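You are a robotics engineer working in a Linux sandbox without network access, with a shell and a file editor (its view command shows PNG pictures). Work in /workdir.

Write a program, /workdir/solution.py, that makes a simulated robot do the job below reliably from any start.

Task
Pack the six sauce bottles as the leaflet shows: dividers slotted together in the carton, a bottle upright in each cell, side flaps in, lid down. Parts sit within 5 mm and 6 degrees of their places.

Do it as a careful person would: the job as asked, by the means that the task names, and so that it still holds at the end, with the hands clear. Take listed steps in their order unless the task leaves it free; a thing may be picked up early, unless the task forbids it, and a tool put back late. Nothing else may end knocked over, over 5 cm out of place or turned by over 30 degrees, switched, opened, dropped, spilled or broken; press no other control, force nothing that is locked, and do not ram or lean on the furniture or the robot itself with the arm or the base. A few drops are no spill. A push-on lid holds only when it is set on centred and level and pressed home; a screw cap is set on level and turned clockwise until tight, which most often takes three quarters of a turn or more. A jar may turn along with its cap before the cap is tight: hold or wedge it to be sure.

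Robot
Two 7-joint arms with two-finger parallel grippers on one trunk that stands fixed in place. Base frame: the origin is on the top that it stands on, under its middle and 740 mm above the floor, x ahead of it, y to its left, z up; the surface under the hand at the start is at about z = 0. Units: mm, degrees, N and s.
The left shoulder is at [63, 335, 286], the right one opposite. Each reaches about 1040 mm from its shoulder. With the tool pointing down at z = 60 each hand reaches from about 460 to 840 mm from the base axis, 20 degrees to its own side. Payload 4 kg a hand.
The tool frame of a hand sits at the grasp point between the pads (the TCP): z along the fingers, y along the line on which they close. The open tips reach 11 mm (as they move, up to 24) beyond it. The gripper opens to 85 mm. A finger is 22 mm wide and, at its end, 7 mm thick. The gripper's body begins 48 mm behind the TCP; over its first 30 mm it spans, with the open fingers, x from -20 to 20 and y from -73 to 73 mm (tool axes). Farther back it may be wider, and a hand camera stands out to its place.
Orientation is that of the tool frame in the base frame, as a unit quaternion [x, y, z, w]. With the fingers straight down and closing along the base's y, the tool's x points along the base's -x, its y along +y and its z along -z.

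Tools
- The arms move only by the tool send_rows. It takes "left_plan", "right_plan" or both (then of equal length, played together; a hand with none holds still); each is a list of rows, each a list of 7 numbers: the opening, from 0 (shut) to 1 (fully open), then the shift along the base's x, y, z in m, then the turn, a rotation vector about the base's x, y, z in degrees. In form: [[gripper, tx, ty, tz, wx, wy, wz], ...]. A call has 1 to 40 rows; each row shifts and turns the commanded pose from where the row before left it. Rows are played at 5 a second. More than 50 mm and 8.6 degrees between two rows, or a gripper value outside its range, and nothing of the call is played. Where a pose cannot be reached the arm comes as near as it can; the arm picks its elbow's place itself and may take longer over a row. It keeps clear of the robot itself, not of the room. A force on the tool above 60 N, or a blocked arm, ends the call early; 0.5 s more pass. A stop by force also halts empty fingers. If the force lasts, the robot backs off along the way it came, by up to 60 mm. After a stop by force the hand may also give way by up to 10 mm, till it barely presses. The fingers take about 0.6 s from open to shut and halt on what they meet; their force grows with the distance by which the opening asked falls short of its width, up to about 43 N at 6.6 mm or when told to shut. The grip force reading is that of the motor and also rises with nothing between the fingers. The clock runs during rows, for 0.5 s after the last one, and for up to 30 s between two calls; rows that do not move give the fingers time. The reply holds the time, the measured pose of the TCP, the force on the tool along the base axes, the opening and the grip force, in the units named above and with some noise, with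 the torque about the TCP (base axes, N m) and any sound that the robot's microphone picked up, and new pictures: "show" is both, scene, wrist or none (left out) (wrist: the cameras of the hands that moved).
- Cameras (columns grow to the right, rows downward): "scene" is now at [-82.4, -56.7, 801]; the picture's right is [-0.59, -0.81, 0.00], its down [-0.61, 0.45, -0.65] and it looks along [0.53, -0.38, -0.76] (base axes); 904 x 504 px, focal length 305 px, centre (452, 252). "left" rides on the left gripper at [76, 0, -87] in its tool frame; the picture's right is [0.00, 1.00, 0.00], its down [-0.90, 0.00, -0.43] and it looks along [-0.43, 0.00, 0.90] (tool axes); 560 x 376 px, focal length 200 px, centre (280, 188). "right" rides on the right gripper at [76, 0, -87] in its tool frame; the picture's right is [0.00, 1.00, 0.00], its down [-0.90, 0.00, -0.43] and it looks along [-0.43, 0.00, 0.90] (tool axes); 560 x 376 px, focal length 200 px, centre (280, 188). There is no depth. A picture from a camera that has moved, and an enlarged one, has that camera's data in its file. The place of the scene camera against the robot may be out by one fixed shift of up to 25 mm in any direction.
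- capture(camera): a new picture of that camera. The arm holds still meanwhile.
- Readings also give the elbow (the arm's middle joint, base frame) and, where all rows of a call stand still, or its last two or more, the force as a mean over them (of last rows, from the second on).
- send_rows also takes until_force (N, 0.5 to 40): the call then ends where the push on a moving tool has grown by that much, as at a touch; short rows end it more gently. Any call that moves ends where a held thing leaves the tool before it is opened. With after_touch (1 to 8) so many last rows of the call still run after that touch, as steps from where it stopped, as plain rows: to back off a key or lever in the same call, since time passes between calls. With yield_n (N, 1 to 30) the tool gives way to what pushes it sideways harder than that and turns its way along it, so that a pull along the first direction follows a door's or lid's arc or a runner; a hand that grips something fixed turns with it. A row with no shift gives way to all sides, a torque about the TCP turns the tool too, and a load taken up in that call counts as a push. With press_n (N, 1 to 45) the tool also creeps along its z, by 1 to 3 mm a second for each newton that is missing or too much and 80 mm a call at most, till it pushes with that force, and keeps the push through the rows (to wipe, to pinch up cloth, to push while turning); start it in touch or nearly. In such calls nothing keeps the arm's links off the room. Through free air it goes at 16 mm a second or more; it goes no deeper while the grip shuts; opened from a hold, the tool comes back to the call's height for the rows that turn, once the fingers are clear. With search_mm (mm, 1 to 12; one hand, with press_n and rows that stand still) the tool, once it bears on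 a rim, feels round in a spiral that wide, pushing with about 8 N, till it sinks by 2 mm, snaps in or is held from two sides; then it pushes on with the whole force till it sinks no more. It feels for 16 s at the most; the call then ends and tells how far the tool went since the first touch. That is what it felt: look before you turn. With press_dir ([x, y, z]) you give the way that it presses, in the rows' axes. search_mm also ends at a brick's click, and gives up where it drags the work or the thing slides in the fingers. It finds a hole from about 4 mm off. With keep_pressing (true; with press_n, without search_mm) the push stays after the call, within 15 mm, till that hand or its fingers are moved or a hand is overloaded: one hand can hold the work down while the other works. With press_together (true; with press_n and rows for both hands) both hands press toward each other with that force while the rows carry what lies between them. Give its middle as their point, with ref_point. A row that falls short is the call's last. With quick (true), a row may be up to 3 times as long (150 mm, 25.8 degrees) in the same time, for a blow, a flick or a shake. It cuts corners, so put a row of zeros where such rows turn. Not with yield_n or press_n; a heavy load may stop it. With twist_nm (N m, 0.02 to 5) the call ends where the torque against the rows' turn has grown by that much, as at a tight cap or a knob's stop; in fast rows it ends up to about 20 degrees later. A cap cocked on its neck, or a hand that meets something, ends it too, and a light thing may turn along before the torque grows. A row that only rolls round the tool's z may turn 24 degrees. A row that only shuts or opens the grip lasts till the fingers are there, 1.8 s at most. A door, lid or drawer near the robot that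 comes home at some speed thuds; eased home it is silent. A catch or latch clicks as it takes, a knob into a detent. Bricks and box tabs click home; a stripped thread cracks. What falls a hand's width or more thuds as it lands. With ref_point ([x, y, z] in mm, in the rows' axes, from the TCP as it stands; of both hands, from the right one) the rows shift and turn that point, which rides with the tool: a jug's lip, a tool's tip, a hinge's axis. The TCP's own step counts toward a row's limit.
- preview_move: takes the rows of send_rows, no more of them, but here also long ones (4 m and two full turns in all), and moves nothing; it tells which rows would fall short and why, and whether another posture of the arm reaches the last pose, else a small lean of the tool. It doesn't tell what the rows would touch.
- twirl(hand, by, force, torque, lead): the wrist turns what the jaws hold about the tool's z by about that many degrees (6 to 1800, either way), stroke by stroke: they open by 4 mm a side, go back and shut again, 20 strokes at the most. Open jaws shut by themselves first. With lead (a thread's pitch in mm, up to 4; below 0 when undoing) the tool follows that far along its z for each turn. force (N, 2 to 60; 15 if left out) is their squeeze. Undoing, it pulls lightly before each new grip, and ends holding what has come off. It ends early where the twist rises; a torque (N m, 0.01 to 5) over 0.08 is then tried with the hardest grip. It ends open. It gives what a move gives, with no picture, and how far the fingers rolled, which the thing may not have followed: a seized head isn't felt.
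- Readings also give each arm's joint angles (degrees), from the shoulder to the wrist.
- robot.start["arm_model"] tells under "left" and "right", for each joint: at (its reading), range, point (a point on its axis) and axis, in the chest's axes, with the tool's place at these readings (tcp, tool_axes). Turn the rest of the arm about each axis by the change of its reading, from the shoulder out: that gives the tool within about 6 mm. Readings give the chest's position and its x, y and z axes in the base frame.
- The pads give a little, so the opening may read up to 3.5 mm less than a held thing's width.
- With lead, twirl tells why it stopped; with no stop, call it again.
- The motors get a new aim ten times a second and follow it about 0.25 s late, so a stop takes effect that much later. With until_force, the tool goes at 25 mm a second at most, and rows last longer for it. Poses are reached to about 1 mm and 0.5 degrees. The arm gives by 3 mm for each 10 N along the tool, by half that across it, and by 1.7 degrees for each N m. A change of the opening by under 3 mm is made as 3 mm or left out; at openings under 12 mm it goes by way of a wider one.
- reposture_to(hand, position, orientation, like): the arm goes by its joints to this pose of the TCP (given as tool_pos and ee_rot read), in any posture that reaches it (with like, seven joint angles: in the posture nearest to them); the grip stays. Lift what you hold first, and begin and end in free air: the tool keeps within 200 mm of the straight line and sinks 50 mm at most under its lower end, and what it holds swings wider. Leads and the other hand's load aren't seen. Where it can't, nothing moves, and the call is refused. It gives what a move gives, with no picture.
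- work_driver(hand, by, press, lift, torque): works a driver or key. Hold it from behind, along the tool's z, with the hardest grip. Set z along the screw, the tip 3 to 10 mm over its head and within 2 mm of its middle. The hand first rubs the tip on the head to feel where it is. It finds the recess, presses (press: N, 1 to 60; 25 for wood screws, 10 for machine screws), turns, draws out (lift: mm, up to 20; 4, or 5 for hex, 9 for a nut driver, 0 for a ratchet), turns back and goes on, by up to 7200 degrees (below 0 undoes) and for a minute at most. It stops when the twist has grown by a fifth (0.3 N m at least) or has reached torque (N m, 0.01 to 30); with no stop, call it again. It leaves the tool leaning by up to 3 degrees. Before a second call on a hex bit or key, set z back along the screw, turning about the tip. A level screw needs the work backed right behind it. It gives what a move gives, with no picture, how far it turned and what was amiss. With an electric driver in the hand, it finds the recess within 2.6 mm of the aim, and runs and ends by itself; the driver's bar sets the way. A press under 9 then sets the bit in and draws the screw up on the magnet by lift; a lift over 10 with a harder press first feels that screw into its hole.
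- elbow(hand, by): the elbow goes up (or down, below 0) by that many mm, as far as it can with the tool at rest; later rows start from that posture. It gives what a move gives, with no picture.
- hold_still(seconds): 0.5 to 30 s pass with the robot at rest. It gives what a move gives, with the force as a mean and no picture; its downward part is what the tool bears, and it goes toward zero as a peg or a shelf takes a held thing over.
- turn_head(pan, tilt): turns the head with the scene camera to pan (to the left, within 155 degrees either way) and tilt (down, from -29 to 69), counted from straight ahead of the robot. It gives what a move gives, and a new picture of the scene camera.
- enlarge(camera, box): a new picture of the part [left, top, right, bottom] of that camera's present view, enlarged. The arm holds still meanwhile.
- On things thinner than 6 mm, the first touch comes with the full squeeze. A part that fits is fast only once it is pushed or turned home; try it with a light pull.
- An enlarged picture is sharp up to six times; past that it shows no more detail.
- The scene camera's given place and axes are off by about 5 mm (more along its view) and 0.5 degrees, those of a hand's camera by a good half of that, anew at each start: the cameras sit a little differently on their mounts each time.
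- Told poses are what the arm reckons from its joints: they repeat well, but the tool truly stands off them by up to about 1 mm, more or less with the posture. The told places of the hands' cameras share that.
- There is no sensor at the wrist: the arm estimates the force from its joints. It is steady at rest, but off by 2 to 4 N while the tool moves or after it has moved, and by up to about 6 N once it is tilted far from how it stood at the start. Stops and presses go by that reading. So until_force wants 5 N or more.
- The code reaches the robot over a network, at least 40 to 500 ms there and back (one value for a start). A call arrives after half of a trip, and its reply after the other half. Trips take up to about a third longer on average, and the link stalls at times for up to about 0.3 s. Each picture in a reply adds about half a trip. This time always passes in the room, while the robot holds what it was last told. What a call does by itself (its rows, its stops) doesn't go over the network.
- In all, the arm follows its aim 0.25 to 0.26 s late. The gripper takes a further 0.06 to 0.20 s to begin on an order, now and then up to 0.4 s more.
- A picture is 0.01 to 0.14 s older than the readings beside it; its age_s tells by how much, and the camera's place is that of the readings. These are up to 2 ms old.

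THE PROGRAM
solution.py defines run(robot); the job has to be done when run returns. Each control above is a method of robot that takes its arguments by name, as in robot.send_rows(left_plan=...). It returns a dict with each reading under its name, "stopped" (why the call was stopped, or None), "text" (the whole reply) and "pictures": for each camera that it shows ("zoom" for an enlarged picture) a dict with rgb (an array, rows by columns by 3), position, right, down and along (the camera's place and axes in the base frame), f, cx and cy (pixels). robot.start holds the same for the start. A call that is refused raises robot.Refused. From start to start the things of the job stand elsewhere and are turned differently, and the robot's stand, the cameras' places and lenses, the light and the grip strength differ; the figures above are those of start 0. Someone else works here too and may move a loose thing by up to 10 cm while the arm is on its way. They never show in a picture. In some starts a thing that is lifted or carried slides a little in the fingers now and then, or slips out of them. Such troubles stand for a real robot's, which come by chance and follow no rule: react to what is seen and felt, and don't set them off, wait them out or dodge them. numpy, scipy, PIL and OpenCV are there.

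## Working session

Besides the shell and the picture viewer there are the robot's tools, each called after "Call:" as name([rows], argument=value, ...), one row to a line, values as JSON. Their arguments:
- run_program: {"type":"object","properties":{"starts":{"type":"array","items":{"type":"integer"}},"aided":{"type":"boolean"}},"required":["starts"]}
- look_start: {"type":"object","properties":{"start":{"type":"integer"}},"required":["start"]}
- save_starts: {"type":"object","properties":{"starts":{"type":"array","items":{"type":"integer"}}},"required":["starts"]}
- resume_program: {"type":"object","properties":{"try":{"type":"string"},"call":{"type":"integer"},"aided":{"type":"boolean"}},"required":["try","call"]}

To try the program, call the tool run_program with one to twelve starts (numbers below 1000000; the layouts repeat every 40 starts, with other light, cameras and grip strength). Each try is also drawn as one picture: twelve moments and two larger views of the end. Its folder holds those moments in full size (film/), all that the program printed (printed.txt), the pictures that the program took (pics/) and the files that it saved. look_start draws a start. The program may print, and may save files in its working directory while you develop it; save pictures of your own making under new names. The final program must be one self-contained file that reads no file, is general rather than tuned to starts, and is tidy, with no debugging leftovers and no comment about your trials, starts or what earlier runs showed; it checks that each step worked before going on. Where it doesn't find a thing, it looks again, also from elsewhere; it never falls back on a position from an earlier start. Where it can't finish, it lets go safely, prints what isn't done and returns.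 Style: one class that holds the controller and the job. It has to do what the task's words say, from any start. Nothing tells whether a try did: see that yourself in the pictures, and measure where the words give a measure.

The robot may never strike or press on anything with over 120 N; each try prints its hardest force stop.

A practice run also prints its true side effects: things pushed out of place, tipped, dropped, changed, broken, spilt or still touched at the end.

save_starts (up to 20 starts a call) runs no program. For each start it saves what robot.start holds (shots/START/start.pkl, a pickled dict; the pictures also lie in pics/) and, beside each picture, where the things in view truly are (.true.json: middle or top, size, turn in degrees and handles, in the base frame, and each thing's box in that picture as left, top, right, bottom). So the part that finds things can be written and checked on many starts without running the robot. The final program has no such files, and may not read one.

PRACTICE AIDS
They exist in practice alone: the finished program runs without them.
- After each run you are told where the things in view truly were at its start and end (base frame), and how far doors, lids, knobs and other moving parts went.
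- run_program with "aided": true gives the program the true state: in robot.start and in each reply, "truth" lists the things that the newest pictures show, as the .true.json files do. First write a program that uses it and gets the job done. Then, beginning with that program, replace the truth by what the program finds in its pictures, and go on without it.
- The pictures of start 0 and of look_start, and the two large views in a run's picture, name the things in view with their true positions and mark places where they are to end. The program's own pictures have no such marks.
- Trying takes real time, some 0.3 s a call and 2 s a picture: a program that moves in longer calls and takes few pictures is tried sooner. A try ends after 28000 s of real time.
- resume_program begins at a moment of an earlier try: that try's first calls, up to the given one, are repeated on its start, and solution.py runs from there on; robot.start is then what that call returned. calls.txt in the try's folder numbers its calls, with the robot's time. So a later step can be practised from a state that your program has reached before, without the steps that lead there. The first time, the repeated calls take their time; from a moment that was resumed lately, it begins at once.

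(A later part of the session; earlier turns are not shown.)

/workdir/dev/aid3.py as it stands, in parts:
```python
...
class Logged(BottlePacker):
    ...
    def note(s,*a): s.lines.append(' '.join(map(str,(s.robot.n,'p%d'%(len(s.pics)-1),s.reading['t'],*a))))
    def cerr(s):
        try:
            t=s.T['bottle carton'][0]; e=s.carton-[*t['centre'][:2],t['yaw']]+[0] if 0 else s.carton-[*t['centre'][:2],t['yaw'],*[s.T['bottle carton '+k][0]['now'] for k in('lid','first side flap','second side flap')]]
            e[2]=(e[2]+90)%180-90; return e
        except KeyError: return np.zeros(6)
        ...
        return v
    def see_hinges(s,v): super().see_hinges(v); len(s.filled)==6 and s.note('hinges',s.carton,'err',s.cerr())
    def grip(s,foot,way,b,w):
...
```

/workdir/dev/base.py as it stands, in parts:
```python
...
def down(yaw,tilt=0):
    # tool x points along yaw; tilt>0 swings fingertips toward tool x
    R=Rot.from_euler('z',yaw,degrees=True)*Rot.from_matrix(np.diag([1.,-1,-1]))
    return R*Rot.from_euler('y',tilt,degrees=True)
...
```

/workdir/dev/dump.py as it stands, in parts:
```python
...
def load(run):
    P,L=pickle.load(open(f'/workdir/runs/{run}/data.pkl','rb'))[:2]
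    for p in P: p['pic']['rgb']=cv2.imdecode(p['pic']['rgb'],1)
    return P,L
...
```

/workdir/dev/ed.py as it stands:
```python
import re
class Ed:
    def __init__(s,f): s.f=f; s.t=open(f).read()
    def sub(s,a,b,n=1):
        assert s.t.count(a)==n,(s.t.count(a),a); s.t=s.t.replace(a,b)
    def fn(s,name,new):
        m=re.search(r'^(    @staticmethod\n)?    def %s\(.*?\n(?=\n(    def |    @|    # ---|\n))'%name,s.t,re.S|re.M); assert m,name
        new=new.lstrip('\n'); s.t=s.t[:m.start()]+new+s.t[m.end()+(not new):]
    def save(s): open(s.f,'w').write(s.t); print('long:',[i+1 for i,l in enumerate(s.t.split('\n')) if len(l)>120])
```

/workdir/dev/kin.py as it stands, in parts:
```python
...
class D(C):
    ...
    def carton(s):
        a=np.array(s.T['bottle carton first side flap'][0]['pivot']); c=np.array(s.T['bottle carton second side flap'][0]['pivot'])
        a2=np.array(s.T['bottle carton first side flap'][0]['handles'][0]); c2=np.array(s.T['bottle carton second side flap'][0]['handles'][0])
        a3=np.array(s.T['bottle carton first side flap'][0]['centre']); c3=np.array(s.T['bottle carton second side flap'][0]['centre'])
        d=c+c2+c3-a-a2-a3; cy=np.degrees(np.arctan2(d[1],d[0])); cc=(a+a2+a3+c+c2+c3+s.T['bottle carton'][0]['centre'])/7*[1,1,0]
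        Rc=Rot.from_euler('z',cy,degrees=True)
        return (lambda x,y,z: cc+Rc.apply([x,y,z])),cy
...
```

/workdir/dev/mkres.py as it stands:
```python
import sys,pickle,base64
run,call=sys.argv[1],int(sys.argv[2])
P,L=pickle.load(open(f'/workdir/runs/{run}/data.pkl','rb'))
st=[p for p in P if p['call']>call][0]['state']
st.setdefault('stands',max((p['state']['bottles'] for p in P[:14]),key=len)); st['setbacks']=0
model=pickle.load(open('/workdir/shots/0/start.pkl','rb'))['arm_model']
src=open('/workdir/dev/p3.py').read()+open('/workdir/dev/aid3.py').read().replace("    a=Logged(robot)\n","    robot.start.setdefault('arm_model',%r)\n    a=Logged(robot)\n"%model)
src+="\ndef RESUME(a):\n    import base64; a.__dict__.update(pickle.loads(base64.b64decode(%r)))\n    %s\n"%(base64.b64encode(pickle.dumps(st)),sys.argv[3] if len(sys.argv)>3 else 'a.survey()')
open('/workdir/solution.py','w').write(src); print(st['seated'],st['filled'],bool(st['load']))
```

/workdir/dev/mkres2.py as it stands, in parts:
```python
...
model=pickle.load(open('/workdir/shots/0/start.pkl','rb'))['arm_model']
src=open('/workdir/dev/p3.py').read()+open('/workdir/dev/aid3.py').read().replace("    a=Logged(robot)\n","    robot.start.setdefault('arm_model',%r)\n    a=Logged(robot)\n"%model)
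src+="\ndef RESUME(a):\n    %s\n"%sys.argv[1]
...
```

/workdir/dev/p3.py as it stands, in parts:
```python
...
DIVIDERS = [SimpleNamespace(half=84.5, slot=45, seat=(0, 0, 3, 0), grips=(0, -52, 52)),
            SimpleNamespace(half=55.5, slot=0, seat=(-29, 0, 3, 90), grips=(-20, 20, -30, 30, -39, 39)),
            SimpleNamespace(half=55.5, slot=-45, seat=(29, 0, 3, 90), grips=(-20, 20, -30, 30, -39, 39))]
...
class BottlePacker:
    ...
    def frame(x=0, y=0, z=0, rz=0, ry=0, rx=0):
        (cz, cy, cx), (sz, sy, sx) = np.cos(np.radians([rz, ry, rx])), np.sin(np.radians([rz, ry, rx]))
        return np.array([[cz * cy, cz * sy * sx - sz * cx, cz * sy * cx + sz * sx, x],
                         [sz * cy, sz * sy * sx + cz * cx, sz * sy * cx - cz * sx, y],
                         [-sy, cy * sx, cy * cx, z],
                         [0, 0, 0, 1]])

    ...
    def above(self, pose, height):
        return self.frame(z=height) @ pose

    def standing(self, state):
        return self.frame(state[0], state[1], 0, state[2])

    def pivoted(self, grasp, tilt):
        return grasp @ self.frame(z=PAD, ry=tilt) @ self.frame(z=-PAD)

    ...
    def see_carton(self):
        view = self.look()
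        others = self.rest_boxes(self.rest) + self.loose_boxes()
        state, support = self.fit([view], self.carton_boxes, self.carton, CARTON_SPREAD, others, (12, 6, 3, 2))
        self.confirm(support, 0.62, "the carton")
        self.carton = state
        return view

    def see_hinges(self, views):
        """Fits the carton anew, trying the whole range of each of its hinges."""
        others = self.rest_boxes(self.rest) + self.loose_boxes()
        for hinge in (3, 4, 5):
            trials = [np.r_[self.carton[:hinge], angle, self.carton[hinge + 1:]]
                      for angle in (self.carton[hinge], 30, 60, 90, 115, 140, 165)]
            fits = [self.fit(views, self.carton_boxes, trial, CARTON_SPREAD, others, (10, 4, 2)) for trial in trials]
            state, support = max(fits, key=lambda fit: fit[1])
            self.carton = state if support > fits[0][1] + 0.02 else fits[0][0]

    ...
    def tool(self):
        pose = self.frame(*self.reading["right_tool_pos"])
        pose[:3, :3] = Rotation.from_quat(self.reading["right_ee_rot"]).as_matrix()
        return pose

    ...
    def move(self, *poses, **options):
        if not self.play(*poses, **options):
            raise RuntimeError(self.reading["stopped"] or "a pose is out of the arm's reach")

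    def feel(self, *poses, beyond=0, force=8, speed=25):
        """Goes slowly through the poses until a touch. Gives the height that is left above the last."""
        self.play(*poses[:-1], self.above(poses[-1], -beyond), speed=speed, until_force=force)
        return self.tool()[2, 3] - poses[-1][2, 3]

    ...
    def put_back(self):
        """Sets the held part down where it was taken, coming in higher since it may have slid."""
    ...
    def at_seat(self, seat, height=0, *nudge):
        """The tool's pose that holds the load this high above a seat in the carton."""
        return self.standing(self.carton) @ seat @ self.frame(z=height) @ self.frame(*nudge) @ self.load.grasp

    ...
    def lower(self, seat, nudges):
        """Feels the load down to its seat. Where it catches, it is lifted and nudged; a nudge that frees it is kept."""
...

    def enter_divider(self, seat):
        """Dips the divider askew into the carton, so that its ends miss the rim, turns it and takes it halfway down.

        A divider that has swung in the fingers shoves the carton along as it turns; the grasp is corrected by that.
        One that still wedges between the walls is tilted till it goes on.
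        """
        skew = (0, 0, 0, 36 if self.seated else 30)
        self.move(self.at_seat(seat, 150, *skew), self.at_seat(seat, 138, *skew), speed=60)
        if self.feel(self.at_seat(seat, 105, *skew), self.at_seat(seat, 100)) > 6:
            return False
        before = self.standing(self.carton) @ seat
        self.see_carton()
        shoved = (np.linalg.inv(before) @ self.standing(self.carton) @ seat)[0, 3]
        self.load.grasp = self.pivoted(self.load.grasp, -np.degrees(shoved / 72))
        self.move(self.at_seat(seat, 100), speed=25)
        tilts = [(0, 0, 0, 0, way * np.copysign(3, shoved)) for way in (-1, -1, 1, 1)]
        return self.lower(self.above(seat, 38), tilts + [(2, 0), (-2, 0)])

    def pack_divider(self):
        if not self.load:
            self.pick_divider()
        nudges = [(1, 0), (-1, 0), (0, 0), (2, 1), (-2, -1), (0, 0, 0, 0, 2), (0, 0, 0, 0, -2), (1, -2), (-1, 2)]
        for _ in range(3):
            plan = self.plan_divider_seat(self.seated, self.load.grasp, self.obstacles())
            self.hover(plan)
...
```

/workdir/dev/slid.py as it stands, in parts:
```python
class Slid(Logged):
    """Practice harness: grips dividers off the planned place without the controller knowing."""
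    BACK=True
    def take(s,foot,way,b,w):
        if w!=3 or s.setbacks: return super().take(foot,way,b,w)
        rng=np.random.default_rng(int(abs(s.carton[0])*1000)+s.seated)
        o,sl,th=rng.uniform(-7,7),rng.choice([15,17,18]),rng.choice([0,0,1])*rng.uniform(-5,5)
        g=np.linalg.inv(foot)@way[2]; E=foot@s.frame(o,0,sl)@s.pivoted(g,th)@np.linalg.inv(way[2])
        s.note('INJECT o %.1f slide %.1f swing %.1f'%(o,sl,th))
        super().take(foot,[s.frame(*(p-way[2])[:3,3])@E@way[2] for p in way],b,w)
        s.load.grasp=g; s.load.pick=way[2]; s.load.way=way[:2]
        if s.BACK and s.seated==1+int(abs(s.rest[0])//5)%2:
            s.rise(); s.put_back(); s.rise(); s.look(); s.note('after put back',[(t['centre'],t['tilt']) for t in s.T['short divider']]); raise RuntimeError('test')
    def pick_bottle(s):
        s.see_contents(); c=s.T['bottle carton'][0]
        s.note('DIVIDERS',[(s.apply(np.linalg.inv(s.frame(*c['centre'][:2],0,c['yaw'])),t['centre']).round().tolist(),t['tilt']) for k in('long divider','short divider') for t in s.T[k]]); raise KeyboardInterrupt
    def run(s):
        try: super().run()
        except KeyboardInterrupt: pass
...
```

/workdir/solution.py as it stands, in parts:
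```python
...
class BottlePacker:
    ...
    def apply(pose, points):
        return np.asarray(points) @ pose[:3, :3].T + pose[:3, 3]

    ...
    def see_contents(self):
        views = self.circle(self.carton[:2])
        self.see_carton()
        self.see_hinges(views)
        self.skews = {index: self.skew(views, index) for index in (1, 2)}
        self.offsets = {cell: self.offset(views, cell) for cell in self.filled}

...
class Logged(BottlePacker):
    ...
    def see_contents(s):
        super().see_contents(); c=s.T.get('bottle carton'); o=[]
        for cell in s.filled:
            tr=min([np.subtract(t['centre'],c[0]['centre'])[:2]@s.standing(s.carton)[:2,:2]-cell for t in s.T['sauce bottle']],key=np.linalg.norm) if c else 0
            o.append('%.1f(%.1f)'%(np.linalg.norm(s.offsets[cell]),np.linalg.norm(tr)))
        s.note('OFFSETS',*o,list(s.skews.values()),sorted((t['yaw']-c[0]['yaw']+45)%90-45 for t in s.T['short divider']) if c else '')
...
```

View /workdir/dev/o.png

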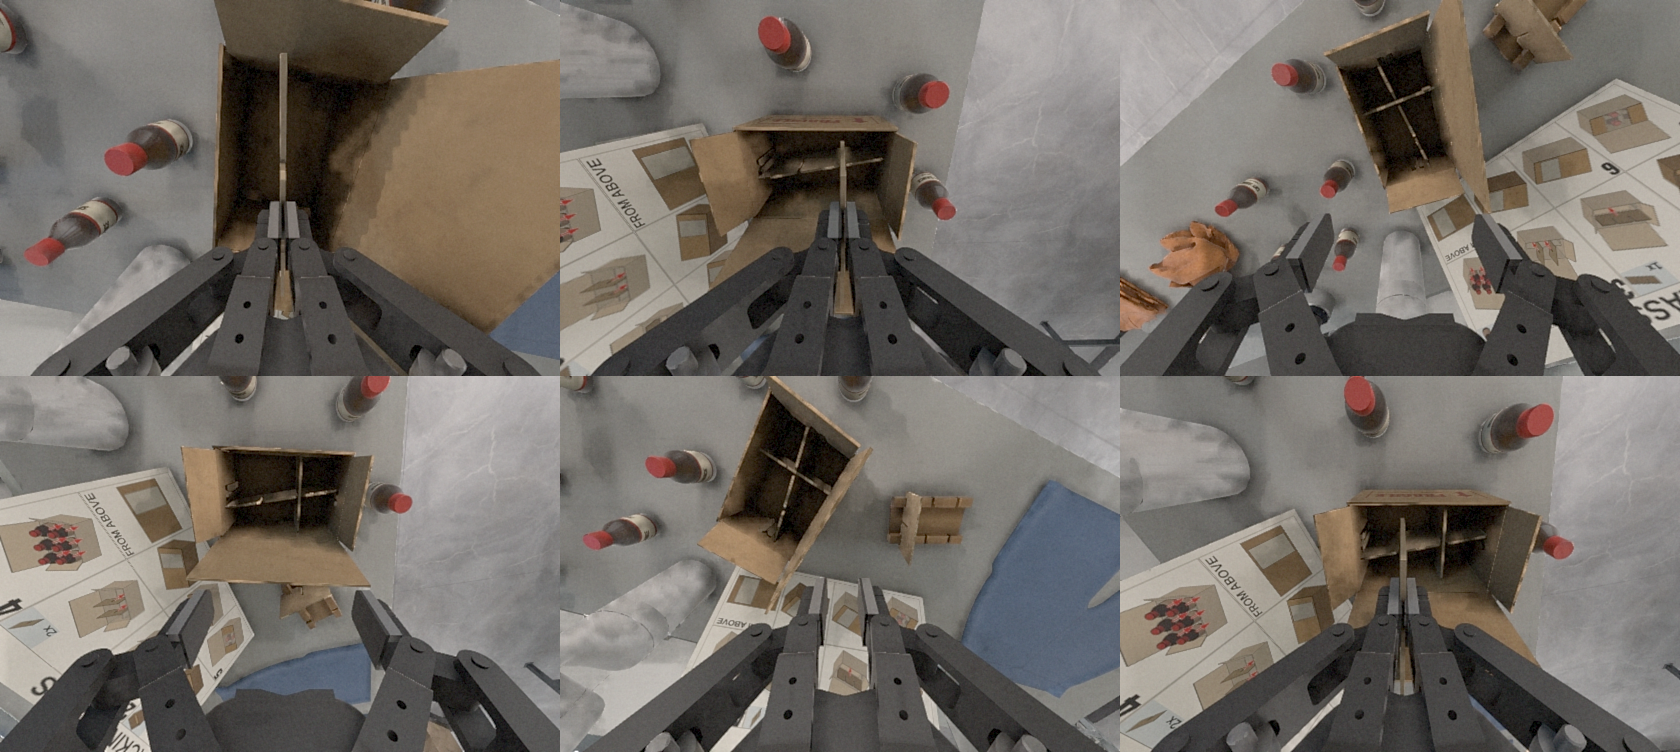

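```bash
cd /workdir/dev; python3 - <<'EOF'
from ed import Ed
e=Ed('p3.py')
e.sub('''    def see_hinges(self, views):''','''    def see_shove(self, seat):
        """How far a seat has been pushed lengthwise, pushed sideways and turned since the last look at the carton."""
        before = self.standing(self.carton) @ seat
        self.see_carton()
        shove = np.linalg.inv(before) @ self.standing(self.carton) @ seat
        return shove[0, 3], shove[1, 3], np.degrees(shove[1, 0])

    def see_hinges(self, views):''')
e.fn('enter_divider','''
    def enter_divider(self, seat):
        """Dips the divider askew into the carton, so that its ends miss the rim, turns it and takes it halfway down.

        A divider that has swung in the fingers shoves the carton along as it turns; the grasp is corrected by that.
        One that still wedges between the walls is tilted till it goes on. Tells whether it arrived in line.
        """
        skew = (0, 0, 0, 36 if self.seated else 30)
        self.move(self.at_seat(seat, 150, *skew), self.at_seat(seat, 138, *skew), speed=60)
        if self.feel(self.at_seat(seat, 105, *skew), self.at_seat(seat, 100)) > 6:
            return False
        swings = []
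        for _ in range(3):
            shoved, _, turned = self.see_shove(seat)
            play = np.copysign((abs(shoved) > 1.5) + turned ** 2 / 80, shoved)
            swings.append(-np.degrees((shoved + play) / 76))
            self.load.grasp = self.pivoted(self.load.grasp, swings[-1])
            self.move(self.at_seat(seat, 100), speed=25)
            if abs(turned) < 1.5:
                break
        tilts = [(0, 0, 0, 0, way * np.copysign(3, sum(swings))) for way in (1, 1, -1, -1)]
        halfway = self.lower(self.above(seat, 38), tilts + [(2, 0), (-2, 0)])
        return halfway and np.abs(self.see_shove(seat)[1:]).max() < 3
''')
e.save()
EOF
python3 - <<'EOF'
s=open('/workdir/dev/slid.py').read()
s=s.replace('BACK=True','BACK=False').replace("    def pick_bottle(s):","""    def put_back(s): super().put_back(); raise KeyboardInterrupt
    def pick_bottle(s):""").replace("rng.choice([15,17,18])","rng.choice([9,17,12])")
open('/workdir/dev/slid.py','w').write(s)
s=open('/workdir/dev/aid3.py').read()
s=s.replace("    def see_hinges(s,v)","    def see_shove(s,seat): r=super().see_shove(seat); s.note('shove',np.array(r),'z %.0f q %.2f'%(s.tool()[2,3],s.q),'err',s.cerr()); return r\n    def see_hinges(s,v)")
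open('/workdir/dev/aid3.py','w').write(s)
EOF
cat > cond.py <<'EOF'
import sys,glob
for f in sorted(glob.glob(f'/workdir/runs/{sys.argv[1]}_start*/log.txt')):
    print(f.split('/')[-2]); fe=[]
    for l in open(f):
        w=l.split()
        if any(k in l for k in('search','SURVEY','OFFSETS','TAKE','see_carton change','hover','REACH')): continue
        if w[3]=='feel': fe.append('%.0f/%s'%(float(w[4]),w[-1])); continue
        if fe: print('     feel',*fe); fe=[]
        print('  ',w[0],' '.join(w[3:])[:120])
EOF
cat p3.py aid3.py slid.py > ../solution.py
```

```text
long: []
```

Call:
run_program(starts=[437,462,209,300], aided=true)

```text
start 437: the program ran to its end; ended at 964 s after 364 calls; force stops 0; side effects: none; picture: runs/054_start437/film.png
truly, at the start (base frame, mm): bottle carton middle [348.0, -581.0, 57.0], turned -178.0 degrees; long divider middle [374.0, -786.0, 50.0], turned -159.0 degrees; short divider middle [358.0, -744.0, 50.0], turned -159.0 degrees; short divider middle [343.0, -702.0, 50.0], turned -159.0 degrees; sauce bottle middle [500.0, -535.0, 52.0], turned -93.0 degrees; sauce bottle middle [300.0, -330.0, 52.0], turned 56.0 degrees; sauce bottle middle [154.0, -237.0, 52.0], turned 54.0 degrees; sauce bottle middle [194.0, -71.0, 52.0], turned -69.0 degrees; sauce bottle middle [462.0, -388.0, 52.0], turned -74.0 degrees; sauce bottle middle [365.0, -145.0, 52.0], turned -55.0 degrees; bottle carton second side flap middle [250.0, -584.0, 132.0], turned to 118.0 degrees (shut 0.0, open 170.0); bottle carton lid middle [350.0, -661.0, 169.0], turned to 112.0 degrees (shut 0.0, open 170.0); leaflet middle [74.0, -638.0, 133.0], turned 97.0 degrees; bottle carton first side flap middle [445.0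, -578.0, 132.0], turned to 118.0 degrees (shut 0.0, open 170.0); divider rest middle [358.0, -744.0, 12.0], turned 111.0 degrees; orange t-shirt middle [290.0, 136.0, 28.0], its own corners (two of the hem, then the upper outer ends) [[353.0, 118.0, 2.0], [324.0, 205.0, 2.0], [294.0, 232.0, 1.0], [334.0, 54.0, 1.0]], the middle of its top edge [190.0, 157.0, 2.0], 20% lying open
truly, at the end (base frame, mm): bottle carton middle [230.0, -601.0, 57.0], turned -154.0 degrees; long divider middle [230.0, -601.0, 45.0], turned -155.0 degrees; short divider middle [256.0, -588.0, 45.0], turned -64.0 degrees; short divider middle [204.0, -613.0, 45.0], turned -64.0 degrees; sauce bottle middle [500.0, -535.0, 52.0], turned -93.0 degrees; sauce bottle middle [300.0, -330.0, 52.0], turned 56.0 degrees; sauce bottle middle [154.0, -237.0, 52.0], turned 54.0 degrees; sauce bottle middle [194.0, -71.0, 52.0], turned -69.0 degrees; sauce bottle middle [462.0, -388.0, 52.0], turned -74.0 degrees; sauce bottle middle [365.0, -145.0, 52.0], turned -55.0 degrees; bottle carton lid middle [261.0, -665.0, 172.0], turned to 102.8 degrees (shut 0.0, open 170.0); bottle carton second side flap middle [148.0, -640.0, 135.0], turned to 100.5 degrees (shut 0.0, open 170.0); bottle carton first side flap middle [312.0, -561.0, 135.0], turned to 100.7 degrees (shut 0.0, open 170.0); leaflet middle [36.0, -642.0, 133.0], turned 99.0 degrees; divider rest middle [359.0, -745.0, 12.0], turned 111.0 degrees
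truly, parts that move: bottle carton second side flap turns from 0 (shut) to 170 (open) degrees: 118 at the start, 99 to 118 on the way, 100.5 at the end; bottle carton lid turns from 0 (shut) to 170 (open) degrees: 112 at the start, 102.7 to 126.1 on the way, 102.8 at the end; bottle carton first side flap turns from 0 (shut) to 170 (open) degrees: 118 at the start, 93.4 to 118 on the way, 100.7 at the end
Setback: the carton is not where it was
Setback: the carton is nowhere to be seen
Setback: the carton is nowhere to be seen
Setback: the carton is not where it was

start 462: the program ran to its end; ended at 260 s after 107 calls; force stops 0; side effects: none; picture: runs/054_start462/film.png
truly, at the start (base frame, mm): bottle carton middle [424.0, -504.0, 57.0], turned -149.0 degrees; long divider middle [343.0, -738.0, 50.0], turned 157.0 degrees; short divider middle [361.0, -697.0, 50.0], turned 157.0 degrees; short divider middle [378.0, -655.0, 50.0], turned 157.0 degrees; sauce bottle middle [380.0, -314.0, 52.0], turned 77.0 degrees; sauce bottle middle [483.0, -82.0, 52.0], turned -92.0 degrees; sauce bottle middle [493.0, -277.0, 52.0], turned -111.0 degrees; sauce bottle middle [416.0, -202.0, 52.0], turned -88.0 degrees; sauce bottle middle [260.0, -233.0, 52.0], turned -110.0 degrees; sauce bottle middle [175.0, -62.0, 52.0], turned -34.0 degrees; bottle carton second side flap middle [341.0, -554.0, 132.0], turned to 118.0 degrees (shut 0.0, open 170.0); bottle carton lid middle [465.0, -572.0, 169.0], turned to 112.0 degrees (shut 0.0, open 170.0); bottle carton first side flap middle [508.0, -453.0, 132.0], turned to 118.0 degrees (shut 0.0, open 170.0); divider rest middle [361.0, -697.0, 12.0], turned 67.0 degrees; leaflet middle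 [89.0, -683.0, 133.0], turned 73.0 degrees
truly, at the end (base frame, mm): bottle carton middle [432.0, -488.0, 57.0], turned -150.0 degrees; long divider middle [432.0, -487.0, 45.0], turned -150.0 degrees; short divider middle [378.0, -703.0, 50.0], turned 157.0 degrees; short divider middle [378.0, -655.0, 50.0], turned 157.0 degrees; sauce bottle middle [380.0, -314.0, 52.0], turned 77.0 degrees; sauce bottle middle [483.0, -82.0, 52.0], turned -92.0 degrees; sauce bottle middle [493.0, -277.0, 52.0], turned -111.0 degrees; sauce bottle middle [416.0, -202.0, 52.0], turned -88.0 degrees; sauce bottle middle [260.0, -233.0, 52.0], turned -110.0 degrees; sauce bottle middle [175.0, -62.0, 52.0], turned -34.0 degrees; divider rest middle [361.0, -697.0, 12.0], turned 67.0 degrees; bottle carton second side flap middle [348.0, -537.0, 133.0], turned to 117.9 degrees (shut 0.0, open 170.0); bottle carton lid middle [472.0, -557.0, 169.0], turned to 112.2 degrees (shut 0.0, open 170.0); leaflet middle [89.0, -683.0, 133.0], turned 73.0 degrees; bottle carton first side flap middle [516.0, -439.0, 132.0], turned to 118.0 degrees (shut 0.0, open 170.0)
truly, parts that move: bottle carton second side flap turns from 0 (shut) to 170 (open) degrees: 118 at the start, 117.9 to 118 on the way, 117.9 at the end; bottle carton lid turns from 0 (shut) to 170 (open) degrees: 112 at the start, 112 to 112.2 on the way, 112.2 at the end; bottle carton first side flap turns from 0 (shut) to 170 (open) degrees: 118 at the start, 118 to 118 on the way, 118 at the end

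start 209: the program ran to its end; ended at 339 s after 159 calls; force stops 0; side effects: none; picture: runs/054_start209/film.png
truly, at the start (base frame, mm): bottle carton middle [225.0, 70.0, 57.0], turned -11.0 degrees; long divider middle [290.0, -432.0, 50.0], turned -144.0 degrees; short divider middle [264.0, -396.0, 50.0], turned -144.0 degrees; short divider middle [237.0, -360.0, 50.0], turned -144.0 degrees; sauce bottle middle [292.0, -124.0, 52.0], turned -19.0 degrees; sauce bottle middle [319.0, 248.0, 52.0], turned -5.0 degrees; sauce bottle middle [278.0, -223.0, 52.0], turned -15.0 degrees; sauce bottle middle [142.0, -74.0, 52.0], turned 129.0 degrees; sauce bottle middle [161.0, -209.0, 52.0], turned -86.0 degrees; sauce bottle middle [70.0, 192.0, 52.0], turned -13.0 degrees; bottle carton second side flap middle [321.0, 52.0, 132.0], turned to 118.0 degrees (shut 0.0, open 170.0); divider rest middle [264.0, -396.0, 12.0], turned 126.0 degrees; bottle carton lid middle [240.0, 148.0, 169.0], turned to 112.0 degrees (shut 0.0, open 170.0); bottle carton first side flap middle [129.0, 88.0, 132.0], turned to 118.0 degrees (shut 0.0, open 170.0)
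truly, at the end (base frame, mm): bottle carton middle [225.0, 79.0, 57.0], turned -17.0 degrees; long divider middle [224.0, 78.0, 45.0], turned 163.0 degrees; short divider middle [196.0, 87.0, 45.0], turned 74.0 degrees; short divider middle [252.0, 70.0, 45.0], turned 73.0 degrees; sauce bottle middle [292.0, -124.0, 52.0], turned -19.0 degrees; sauce bottle middle [319.0, 248.0, 52.0], turned -5.0 degrees; sauce bottle middle [278.0, -223.0, 52.0], turned -15.0 degrees; sauce bottle middle [142.0, -74.0, 52.0], turned 129.0 degrees; sauce bottle middle [161.0, -209.0, 52.0], turned -86.0 degrees; sauce bottle middle [70.0, 192.0, 52.0], turned -13.0 degrees; bottle carton lid middle [248.0, 155.0, 169.0], turned to 112.2 degrees (shut 0.0, open 170.0); bottle carton second side flap middle [318.0, 50.0, 132.0], turned to 118.0 degrees (shut 0.0, open 170.0); bottle carton first side flap middle [131.0, 107.0, 132.0], turned to 118.0 degrees (shut 0.0, open 170.0)
truly, parts that move: bottle carton second side flap turns from 0 (shut) to 170 (open) degrees: 118 at the start, 118 to 118 on the way, 118 at the end; bottle carton lid turns from 0 (shut) to 170 (open) degrees: 112 at the start, 112 to 112.2 on the way, 112.2 at the end; bottle carton first side flap turns from 0 (shut) to 170 (open) degrees: 118 at the start, 118 to 118 on the way, 118 at the end

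start 300: the program ran to its end; ended at 285 s after 131 calls; force stops 0; side effects: none; picture: runs/054_start300/film.png
truly, at the start (base frame, mm): bottle carton middle [243.0, -345.0, 57.0], turned -88.0 degrees; long divider middle [268.0, -678.0, 50.0], turned -146.0 degrees; short divider middle [242.0, -641.0, 50.0], turned -146.0 degrees; short divider middle [217.0, -603.0, 50.0], turned -146.0 degrees; sauce bottle middle [330.0, -485.0, 52.0], turned -73.0 degrees; sauce bottle middle [249.0, -135.0, 52.0], turned 161.0 degrees; sauce bottle middle [356.0, -154.0, 52.0], turned 107.0 degrees; sauce bottle middle [286.0, -20.0, 52.0], turned 164.0 degrees; sauce bottle middle [437.0, -284.0, 52.0], turned -8.0 degrees; sauce bottle middle [112.0, -151.0, 52.0], turned -48.0 degrees; leaflet middle [23.0, -624.0, 133.0], turned 87.0 degrees; divider rest middle [242.0, -641.0, 12.0], turned 124.0 degrees; bottle carton second side flap middle [246.0, -442.0, 132.0], turned to 118.0 degrees (shut 0.0, open 170.0); bottle carton first side flap middle [240.0, -248.0, 132.0], turned to 118.0 degrees (shut 0.0, open 170.0); bottle carton lid middle [323.0, -343.0, 169.0], turned to 112.0 degrees (shut 0.0, open 170.0)
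truly, at the end (base frame, mm): bottle carton middle [252.0, -345.0, 57.0], turned -85.0 degrees; long divider middle [252.0, -344.0, 45.0], turned 95.0 degrees; short divider middle [250.0, -315.0, 45.0], turned 5.0 degrees; short divider middle [254.0, -372.0, 45.0], turned 2.0 degrees; sauce bottle middle [330.0, -485.0, 52.0], turned -73.0 degrees; sauce bottle middle [249.0, -135.0, 52.0], turned 161.0 degrees; sauce bottle middle [356.0, -154.0, 52.0], turned 107.0 degrees; sauce bottle middle [286.0, -20.0, 52.0], turned 164.0 degrees; sauce bottle middle [437.0, -284.0, 52.0], turned -8.0 degrees; sauce bottle middle [112.0, -151.0, 52.0], turned -48.0 degrees; bottle carton lid middle [331.0, -337.0, 169.0], turned to 112.1 degrees (shut 0.0, open 170.0); bottle carton second side flap middle [261.0, -442.0, 132.0], turned to 118.0 degrees (shut 0.0, open 170.0); bottle carton first side flap middle [243.0, -248.0, 133.0], turned to 117.4 degrees (shut 0.0, open 170.0); divider rest middle [243.0, -641.0, 12.0], turned 124.0 degrees; leaflet middle [23.0, -624.0, 133.0], turned 87.0 degrees
truly, parts that move: bottle carton second side flap turns from 0 (shut) to 170 (open) degrees: 118 at the start, 118 to 118 on the way, 118 at the end; bottle carton first side flap turns from 0 (shut) to 170 (open) degrees: 118 at the start, 117.4 to 118 on the way, 117.4 at the end; bottle carton lid turns from 0 (shut) to 170 (open) degrees: 112 at the start, 112 to 112.1 on the way, 112.1 at the end
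```

```bash
cd /workdir/dev; python3 cond.py 054
```

```text
054_start209
   40 INJECT o -0.8 slide 9.0 swing -0.0
   53 shove [ 0.9 -0.2 -0.2] z 178 q 0.87 err [ 0. 1. 0.1 -1. -0.6 0.6]
   56 shove [0.8 0.4 0.1] z 111 q 0.78 err [-0.1 0.3 0.3 -1.8 -0.6 0.1]
     feel 9/0
   70 INJECT o -4.6 slide 12.0 swing 0.0
   83 shove [ 3.9 -0.3 -1.6] z 182 q 0.88 err [ 0.1 0.3 -0.1 0.2 2.2 4.3]
   85 shove [-0.3 -0.4 0.2] z 181 q 0.77 err [ 0.4 -0. 0.1 -0.1 2.9 -0.2]
     feel 45/3 14/0
   90 shove [ 1.1 3.7 -0.6] z 132 q 0.75 err [-0.1 0.5 0.5 -0.4 6.4 0.3]
   99 shove [ 0.9 -0.2 -0.5] z 180 q 0.79 err [0.8 0.1 0.2 0. 2.7 1.5]
   102 low support the carton 0.63
   102 shove [ 0.6 3. -0.6] z 114 q 0.63 err [-2.1 1. -0.4 -0.5 2.8 3. ]
   111 shove [-0.9 0.5 -0.3] z 181 q 0.86 err [ 0.4 -0.1 0.3 0.2 2.5 3.9]
   114 shove [ 0.9 1.8 -0.4] z 114 q 0.68 err [-1.2 1. -0.1 -0.4 0.9 2.5]
     feel 13/0
   128 INJECT o -2.0 slide 12.0 swing 3.9
   141 shove [-3.4 1.5 -4.2] z 188 q 0.85 err [-1.1 0.3 0.2 0. 1.9 3.3]
   143 shove [ 0.1 -0.2 0.1] z 187 q 0.88 err [-0.8 0.3 0.3 0.2 1.6 3.3]
   146 shove [ 1. -3. 0.3] z 121 q 0.81 err [ 1.2 0.2 -0.4 5.9 0.5 -0.4]
     feel 12/0
   159 DIVIDERS [([-1.0, -1.0, 45.0], 0), ([-30.0, -1.0, 45.0], 0), ([28.0, -1.0, 45.0], 0)]
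   159 END rt 454 cpu 51
054_start300
   40 INJECT o -2.3 slide 12.0 swing 0.0
   53 shove [ 1.8 -0.3 -0.8] z 187 q 0.90 err [-0.4 -0.3 -0. -0. 2.2 1.2]
   56 shove [ 1.2 -0.5 0.2] z 120 q 0.81 err [ 0.1 -0.1 0.2 -0.1 2.4 1.2]
     feel 13/0
   70 INJECT o -5.6 slide 17.0 swing 0.0
   83 shove [ 3.5 -1.3 -0.2] z 187 q 0.94 err [ 0.1 -0.9 -0.5 2.4 2.1 0.9]
     feel 58/4
   88 shove [ 0.9 -1.1 0.5] z 123 q 0.93 err [ 0.4 -0.8 -0. 2.3 4. 1. ]
     feel 17/0
   102 INJECT o 6.9 slide 12.0 swing 0.0
   115 shove [-3.6 1.5 -0.3] z 187 q 0.92 err [-0.2 -0.3 -0.3 -0.1 5.5 -0.1]
     feel 12/1
   118 shove [-5.8 2.1 2.5] z 137 q 0.91 err [ 0.4 0.6 0.2 -0.1 7.5 4.7]
     feel 13/0
   131 DIVIDERS [([-1.0, 0.0, 45.0], 0), ([-30.0, 1.0, 45.0], 2), ([27.0, -0.0, 45.0], 0)]
   131 END rt 381 cpu 54
054_start437
   37 INJECT o 3.5 slide 9.0 swing 0.0
   50 shove [-3.3 0.9 -1.1] z 179 q 0.86 err [ 0.2 -0.5 -0.4 0.2 0.4 0.2]
     feel 50/3 46/3 45/3 44/3 44/3 47/6 47/6
   68 low support the carton 0.28
   68 TROUBLE the carton is not where it was
   139 !! send_rows thud [277.2, -641.6, 499.5] [-64.9, 12.2, -14.1, 57.4, 3.5, 110.4, 87.2]
   249 shove [-4.5 2.1 -1.8] z 179 q 0.84 err [ 1.2 -0.5 -0.3 -3.4 -0.1 2.3]
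   251 shove [-0.9 0.2 -0.1] z 179 q 0.88 err [ 0.3 -0.6 -0.3 -5.2 1.1 2.3]
   254 shove [-0.5 -0.5 -0.1] z 112 q 0.72 err [-0. -1.2 -0.4 -5.2 -0.7 3.1]
     feel 21/0
   255 shift [-36. 0.] cpu 25
   269 INJECT o -6.4 slide 9.0 swing 0.0
   282 shove [ 5.5 0.1 -2.1] z 188 q 0.83 err [ 0.9 -0.1 0.1 -0.5 -0. 1. ]
   284 shove [ 1.4 0.5 -0.5] z 188 q 0.83 err [ 0.6 -1.1 -0.4 0.4 -0. 1.8]
   287 low support the carton 0.63
   287 shove [ 3.7 1.4 -1.1] z 119 q 0.63 err [ 1.6 -0.9 0.5 0.4 0.5 0.2]
     feel 9/0
   301 INJECT o -6.4 slide 9.0 swing 0.0
   309 low support the carton 0.33
   309 TROUBLE the carton is not where it was
   344 shove [ 6.6 -0.2 -2.6] z 188 q 0.90 err [ 1.1 -1.3 -0.3 -0.2 3.1 1.4]
   346 shove [-0.2 0.5 0.1] z 187 q 0.84 err [ 0.8 -1.6 -0.2 -1. 4.4 1.6]
     feel 51/4
   351 shove [ 0.8 0.2 -0.4] z 124 q 0.78 err [ 0.3 -1.1 -0.6 -1.1 5. 6.5]
     feel 8/0
   364 DIVIDERS [([0.0, 0.0, 45.0], 0), ([-29.0, -0.0, 45.0], 1), ([29.0, -1.0, 45.0], 0)]
   364 END rt 1687 cpu 301
054_start462
   40 INJECT o 2.5 slide 17.0 swing -0.0
   53 shove [-0.7 0.3 -0.2] z 179 q 0.89 err [ 0.7 0.3 -0.1 -1.3 0.4 1.3]
   56 shove [-1.2 -0.1 -0.3] z 114 q 0.79 err [ 0.7 -0.4 0.6 0. 1.3 1.4]
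     feel 21/0
   57 shift [10. 17.3] cpu 39
   71 INJECT o -5.3 slide 9.0 swing -3.7
     feel 15/9 14/10 14/10
   99 PUT BACK
     feel 21/9
   107 END rt 391 cpu 81
```

```bash
cd /workdir/dev; python3 - <<'EOF'
from ed import Ed
e=Ed('p3.py')
e.fn('see_shove','''
    def see_shove(self, seat):
        """How far the held divider's foot is off along its seat, by how it shoved the carton, and how it turned it."""
        before = self.standing(self.carton) @ seat
        self.see_carton()
        shove = np.linalg.inv(before) @ self.standing(self.carton) @ seat
        play = (abs(shove[0, 3]) > 1.5) + DIVIDERS[self.seated].half * (1 - shove[0, 0])
        return shove[0, 3] + np.copysign(play, shove[0, 3]), np.degrees(shove[1, 0])
''')
e.fn('enter_divider','''
    def enter_divider(self, seat):
        """Dips the divider askew into the carton's mouth and turns it straight, so that its ends miss the rim.

        A divider that has moved in the fingers shoves the carton along as it turns, and the grasp is corrected by
        that: the long one, held over its middle, will have shifted, a short one will have swung. A short one that
        still wedges between the walls is tilted till it goes on.
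        """
        skew = (0, 0, 0, 36 if self.seated else 30)
        self.move(self.at_seat(seat, 150, *skew), self.at_seat(seat, 138, *skew), speed=60)
        if self.feel(self.at_seat(seat, 105, *skew), self.at_seat(seat, 100)) > 6:
            return False
        tilt = self.tilt(self.load.grasp)
        for _ in range(3):
            off, turned = self.see_shove(seat)
            swung, shifted = self.pivoted(self.load.grasp, -np.degrees(off / 76)), self.frame(-off) @ self.load.grasp
            self.load.grasp = swung if self.seated else shifted
            self.move(self.at_seat(seat, 100), speed=25)
            if abs(turned) < 1.5:
                break
        else:
            return False
        back = np.copysign(3, self.tilt(self.load.grasp) - tilt)
        nudges = [(0, 0, 0, 0, way * back) for way in (1, 1, -1, -1)] + [(2, 0), (-2, 0)]
        return not self.seated or self.lower(self.above(seat, 38), nudges)
''')
e.save()
EOF
python3 - <<'EOF'
import pickle,base64
P,L=pickle.load(open('/workdir/runs/047_start462/data.pkl','rb'))
for i,p in enumerate(P[18:32],18): print(i,p['kind'],p['call'],p['state']['seated'],p['state']['load'] and p['state']['load'].grasp[[0,0,2],[2,3,3]].round(2),p['state']['carton'][:3].round(1))
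EOF
```

```text
long: []
18 pack_divider/pick_divider 67 1 None [ 434.9 -485.7  210.5]
19 pack_divider/pick_divider 69 1 None [ 434.9 -485.7  210.5]
20 see_carton/see_carton 77 1 [ 0.  20.5 85.3] [ 434.9 -485.7  210.5]
21 see_carton/see_carton 79 1 [ 0.  20.5 85.3] [ 434.6 -486.4  210.6]
22 see_carton/see_carton 82 1 [ 0.  20.5 85.3] [ 434.9 -486.6  210.6]
23 pack_divider/pick_divider 89 2 None [ 434.2 -484.7  210.5]
24 pack_divider/pick_divider 92 2 None [ 434.2 -484.7  210.5]
25 pack_divider/pick_divider 95 2 None [ 434.2 -484.7  210.5]
26 pack_divider/pick_divider 97 2 None [ 434.2 -484.7  210.5]
27 see_carton/see_carton 105 2 [-0.27 23.67 84.  ] [ 434.2 -484.7  210.5]
28 see_carton/see_carton 107 2 [-0.27 23.67 84.  ] [ 434.7 -484.1  210.5]
29 see_carton/see_carton 110 2 [-0.27 23.67 84.  ] [ 434.9 -484.4  210.4]
```

```bash
cd /workdir/dev; cat > stop.py <<'EOF'


class Stop(Logged):
    def pick_bottle(s):
        s.see_contents(); c=s.T['bottle carton'][0]
        s.note('DIVIDERS',[(s.apply(np.linalg.inv(s.frame(*c['centre'][:2],0,c['yaw'])),t['centre']).round().tolist(),t['tilt']) for k in('long divider','short divider') for t in s.T[k]]); raise KeyboardInterrupt
    def run(s):
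        try: super().run()
        except KeyboardInterrupt: pass
Logged=Stop
EOF
python3 mkres.py 047_start462 104 "pass"; cat stop.py >> ../solution.py
```

```text
2 [] True
```

Call:
resume_program(try="046_start462", call=104, aided=true)

```text
start 462: the program ran to its end; ended at 327 s after 33 calls; force stops 0; side effects: none; picture: runs/055_start462/film.png
truly, at the start (base frame, mm): bottle carton middle [424.0, -504.0, 57.0], turned -149.0 degrees; long divider middle [343.0, -738.0, 50.0], turned 157.0 degrees; short divider middle [361.0, -697.0, 50.0], turned 157.0 degrees; short divider middle [378.0, -655.0, 50.0], turned 157.0 degrees; sauce bottle middle [380.0, -314.0, 52.0], turned 77.0 degrees; sauce bottle middle [483.0, -82.0, 52.0], turned -92.0 degrees; sauce bottle middle [493.0, -277.0, 52.0], turned -111.0 degrees; sauce bottle middle [416.0, -202.0, 52.0], turned -88.0 degrees; sauce bottle middle [260.0, -233.0, 52.0], turned -110.0 degrees; sauce bottle middle [175.0, -62.0, 52.0], turned -34.0 degrees; bottle carton second side flap middle [341.0, -554.0, 132.0], turned to 118.0 degrees (shut 0.0, open 170.0); bottle carton lid middle [465.0, -572.0, 169.0], turned to 112.0 degrees (shut 0.0, open 170.0); bottle carton first side flap middle [508.0, -453.0, 132.0], turned to 118.0 degrees (shut 0.0, open 170.0); divider rest middle [361.0, -697.0, 12.0], turned 67.0 degrees; leaflet middle [89.0, -683.0, 133.0], turned 73.0 degrees
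truly, at the end (base frame, mm): bottle carton middle [430.0, -479.0, 57.0], turned -152.0 degrees; long divider middle [431.0, -479.0, 45.0], turned -152.0 degrees; short divider middle [456.0, -465.0, 45.0], turned -62.0 degrees; short divider middle [405.0, -494.0, 45.0], turned -62.0 degrees; sauce bottle middle [380.0, -314.0, 52.0], turned 77.0 degrees; sauce bottle middle [483.0, -82.0, 52.0], turned -92.0 degrees; sauce bottle middle [493.0, -277.0, 52.0], turned -111.0 degrees; sauce bottle middle [416.0, -202.0, 52.0], turned -88.0 degrees; sauce bottle middle [260.0, -233.0, 52.0], turned -110.0 degrees; sauce bottle middle [175.0, -62.0, 52.0], turned -34.0 degrees; bottle carton lid middle [469.0, -550.0, 169.0], turned to 112.3 degrees (shut 0.0, open 170.0); bottle carton second side flap middle [345.0, -526.0, 132.0], turned to 118.1 degrees (shut 0.0, open 170.0); bottle carton first side flap middle [516.0, -433.0, 132.0], turned to 118.0 degrees (shut 0.0, open 170.0); divider rest middle [361.0, -697.0, 12.0], turned 67.0 degrees; leaflet middle [89.0, -683.0, 133.0], turned 73.0 degrees
truly, parts that move: bottle carton second side flap turns from 0 (shut) to 170 (open) degrees: 118 at the start, 118 to 118.1 on the way, 118.1 at the end; bottle carton lid turns from 0 (shut) to 170 (open) degrees: 112 at the start, 112 to 112.3 on the way, 112.3 at the end; bottle carton first side flap turns from 0 (shut) to 170 (open) degrees: 118 at the start, 118 to 118 on the way, 118 at the end
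```

```bash
cd /workdir/dev; python3 cond.py 055; python3 mkres.py 047_start437 73 "pass"; cat stop.py >> ../solution.py
```

```text
055_start462
   8 shove [ 6.5 -2.2] z 187 q 0.94 err [ 0.4 -0.3 -0.4 -0.3 1.5 1.9]
   10 shove [0.4 0.1] z 187 q 0.83 err [-0.4 -0.2 0.6 -1.8 1.6 2.6]
     feel 61/4 16/1 53/2 53/2 52/1 18/1
   33 DIVIDERS [([-1.0, 0.0, 45.0], 0), ([-30.0, -0.0, 45.0], 0), ([29.0, 2.0, 45.0], 0)]
   33 END rt 81 cpu 5
1 [] True
```

Call:
resume_program(try="046_start437", call=73, aided=true)

```text
start 437: the program ran to its end; ended at 340 s after 52 calls; force stops 0; side effects: none; picture: runs/056_start437/film.png
truly, at the start (base frame, mm): bottle carton middle [348.0, -581.0, 57.0], turned -178.0 degrees; long divider middle [374.0, -786.0, 50.0], turned -159.0 degrees; short divider middle [358.0, -744.0, 50.0], turned -159.0 degrees; short divider middle [343.0, -702.0, 50.0], turned -159.0 degrees; sauce bottle middle [500.0, -535.0, 52.0], turned -93.0 degrees; sauce bottle middle [300.0, -330.0, 52.0], turned 56.0 degrees; sauce bottle middle [154.0, -237.0, 52.0], turned 54.0 degrees; sauce bottle middle [194.0, -71.0, 52.0], turned -69.0 degrees; sauce bottle middle [462.0, -388.0, 52.0], turned -74.0 degrees; sauce bottle middle [365.0, -145.0, 52.0], turned -55.0 degrees; bottle carton second side flap middle [250.0, -584.0, 132.0], turned to 118.0 degrees (shut 0.0, open 170.0); bottle carton lid middle [350.0, -661.0, 169.0], turned to 112.0 degrees (shut 0.0, open 170.0); leaflet middle [74.0, -638.0, 133.0], turned 97.0 degrees; bottle carton first side flap middle [445.0, -578.0, 132.0], turned to 118.0 degrees (shut 0.0, open 170.0); divider rest middle [358.0, -744.0, 12.0], turned 111.0 degrees; orange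 t-shirt middle [290.0, 136.0, 28.0], its own corners (two of the hem, then the upper outer ends) [[353.0, 118.0, 2.0], [324.0, 205.0, 2.0], [294.0, 232.0, 1.0], [334.0, 54.0, 1.0]], the middle of its top edge [190.0, 157.0, 2.0], 20% lying open
truly, at the end (base frame, mm): bottle carton middle [368.0, -548.0, 57.0], turned -178.0 degrees; long divider middle [369.0, -548.0, 45.0], turned -178.0 degrees; short divider middle [397.0, -546.0, 45.0], turned 92.0 degrees; short divider middle [340.0, -548.0, 45.0], turned 93.0 degrees; sauce bottle middle [500.0, -535.0, 52.0], turned -93.0 degrees; sauce bottle middle [300.0, -330.0, 52.0], turned 56.0 degrees; sauce bottle middle [154.0, -237.0, 52.0], turned 54.0 degrees; sauce bottle middle [194.0, -71.0, 52.0], turned -69.0 degrees; sauce bottle middle [462.0, -388.0, 52.0], turned -74.0 degrees; sauce bottle middle [365.0, -145.0, 52.0], turned -55.0 degrees; bottle carton lid middle [371.0, -628.0, 169.0], turned to 112.4 degrees (shut 0.0, open 170.0); bottle carton second side flap middle [270.0, -552.0, 132.0], turned to 118.0 degrees (shut 0.0, open 170.0); bottle carton first side flap middle [465.0, -544.0, 132.0], turned to 118.0 degrees (shut 0.0, open 170.0); leaflet middle [74.0, -638.0, 133.0], turned 97.0 degrees
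truly, parts that move: bottle carton second side flap turns from 0 (shut) to 170 (open) degrees: 118 at the start, 118 to 118 on the way, 118 at the end; bottle carton lid turns from 0 (shut) to 170 (open) degrees: 112 at the start, 112 to 112.4 on the way, 112.4 at the end; bottle carton first side flap turns from 0 (shut) to 170 (open) degrees: 118 at the start, 118 to 118 on the way, 118 at the end
```

```bash
cd /workdir/dev; python3 cond.py 056
```

```text
056_start437
   8 shove [ 2.5 -0.1] z 188 q 0.83 err [ 0.3 -0.2 0. 2.5 1.9 1.7]
     feel 20/1
   37 shove [ 0. -0.2] z 188 q 0.91 err [ 0. -0.1 0.4 -0.1 4.9 1. ]
   52 DIVIDERS [([-1.0, 0.0, 45.0], 0), ([-29.0, -1.0, 45.0], 2), ([28.0, -1.0, 45.0], 0)]
   52 END rt 132 cpu 7
```

```bash
cd /workdir/dev; python3 - <<'EOF'
from ed import Ed
e=Ed('p3.py')
e.sub('''"""How far the held divider's foot is off along its seat, by how it shoved the carton, and how it turned it."""''',
'''"""Looks how a divider has moved the carton. Gives its foot's lengthwise error and the carton's turn."""''')
e.save()
EOF
python3 -m pyflakes p3.py 2>&1 | head; python3 -c "import p3"; cp p3.py p3_v057.py; cp p3.py ../solution.py; diff p3_v046.py p3.py | grep -c '^[<>]'
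```

```text
long: []
python3.13: No module named pyflakes
75
```

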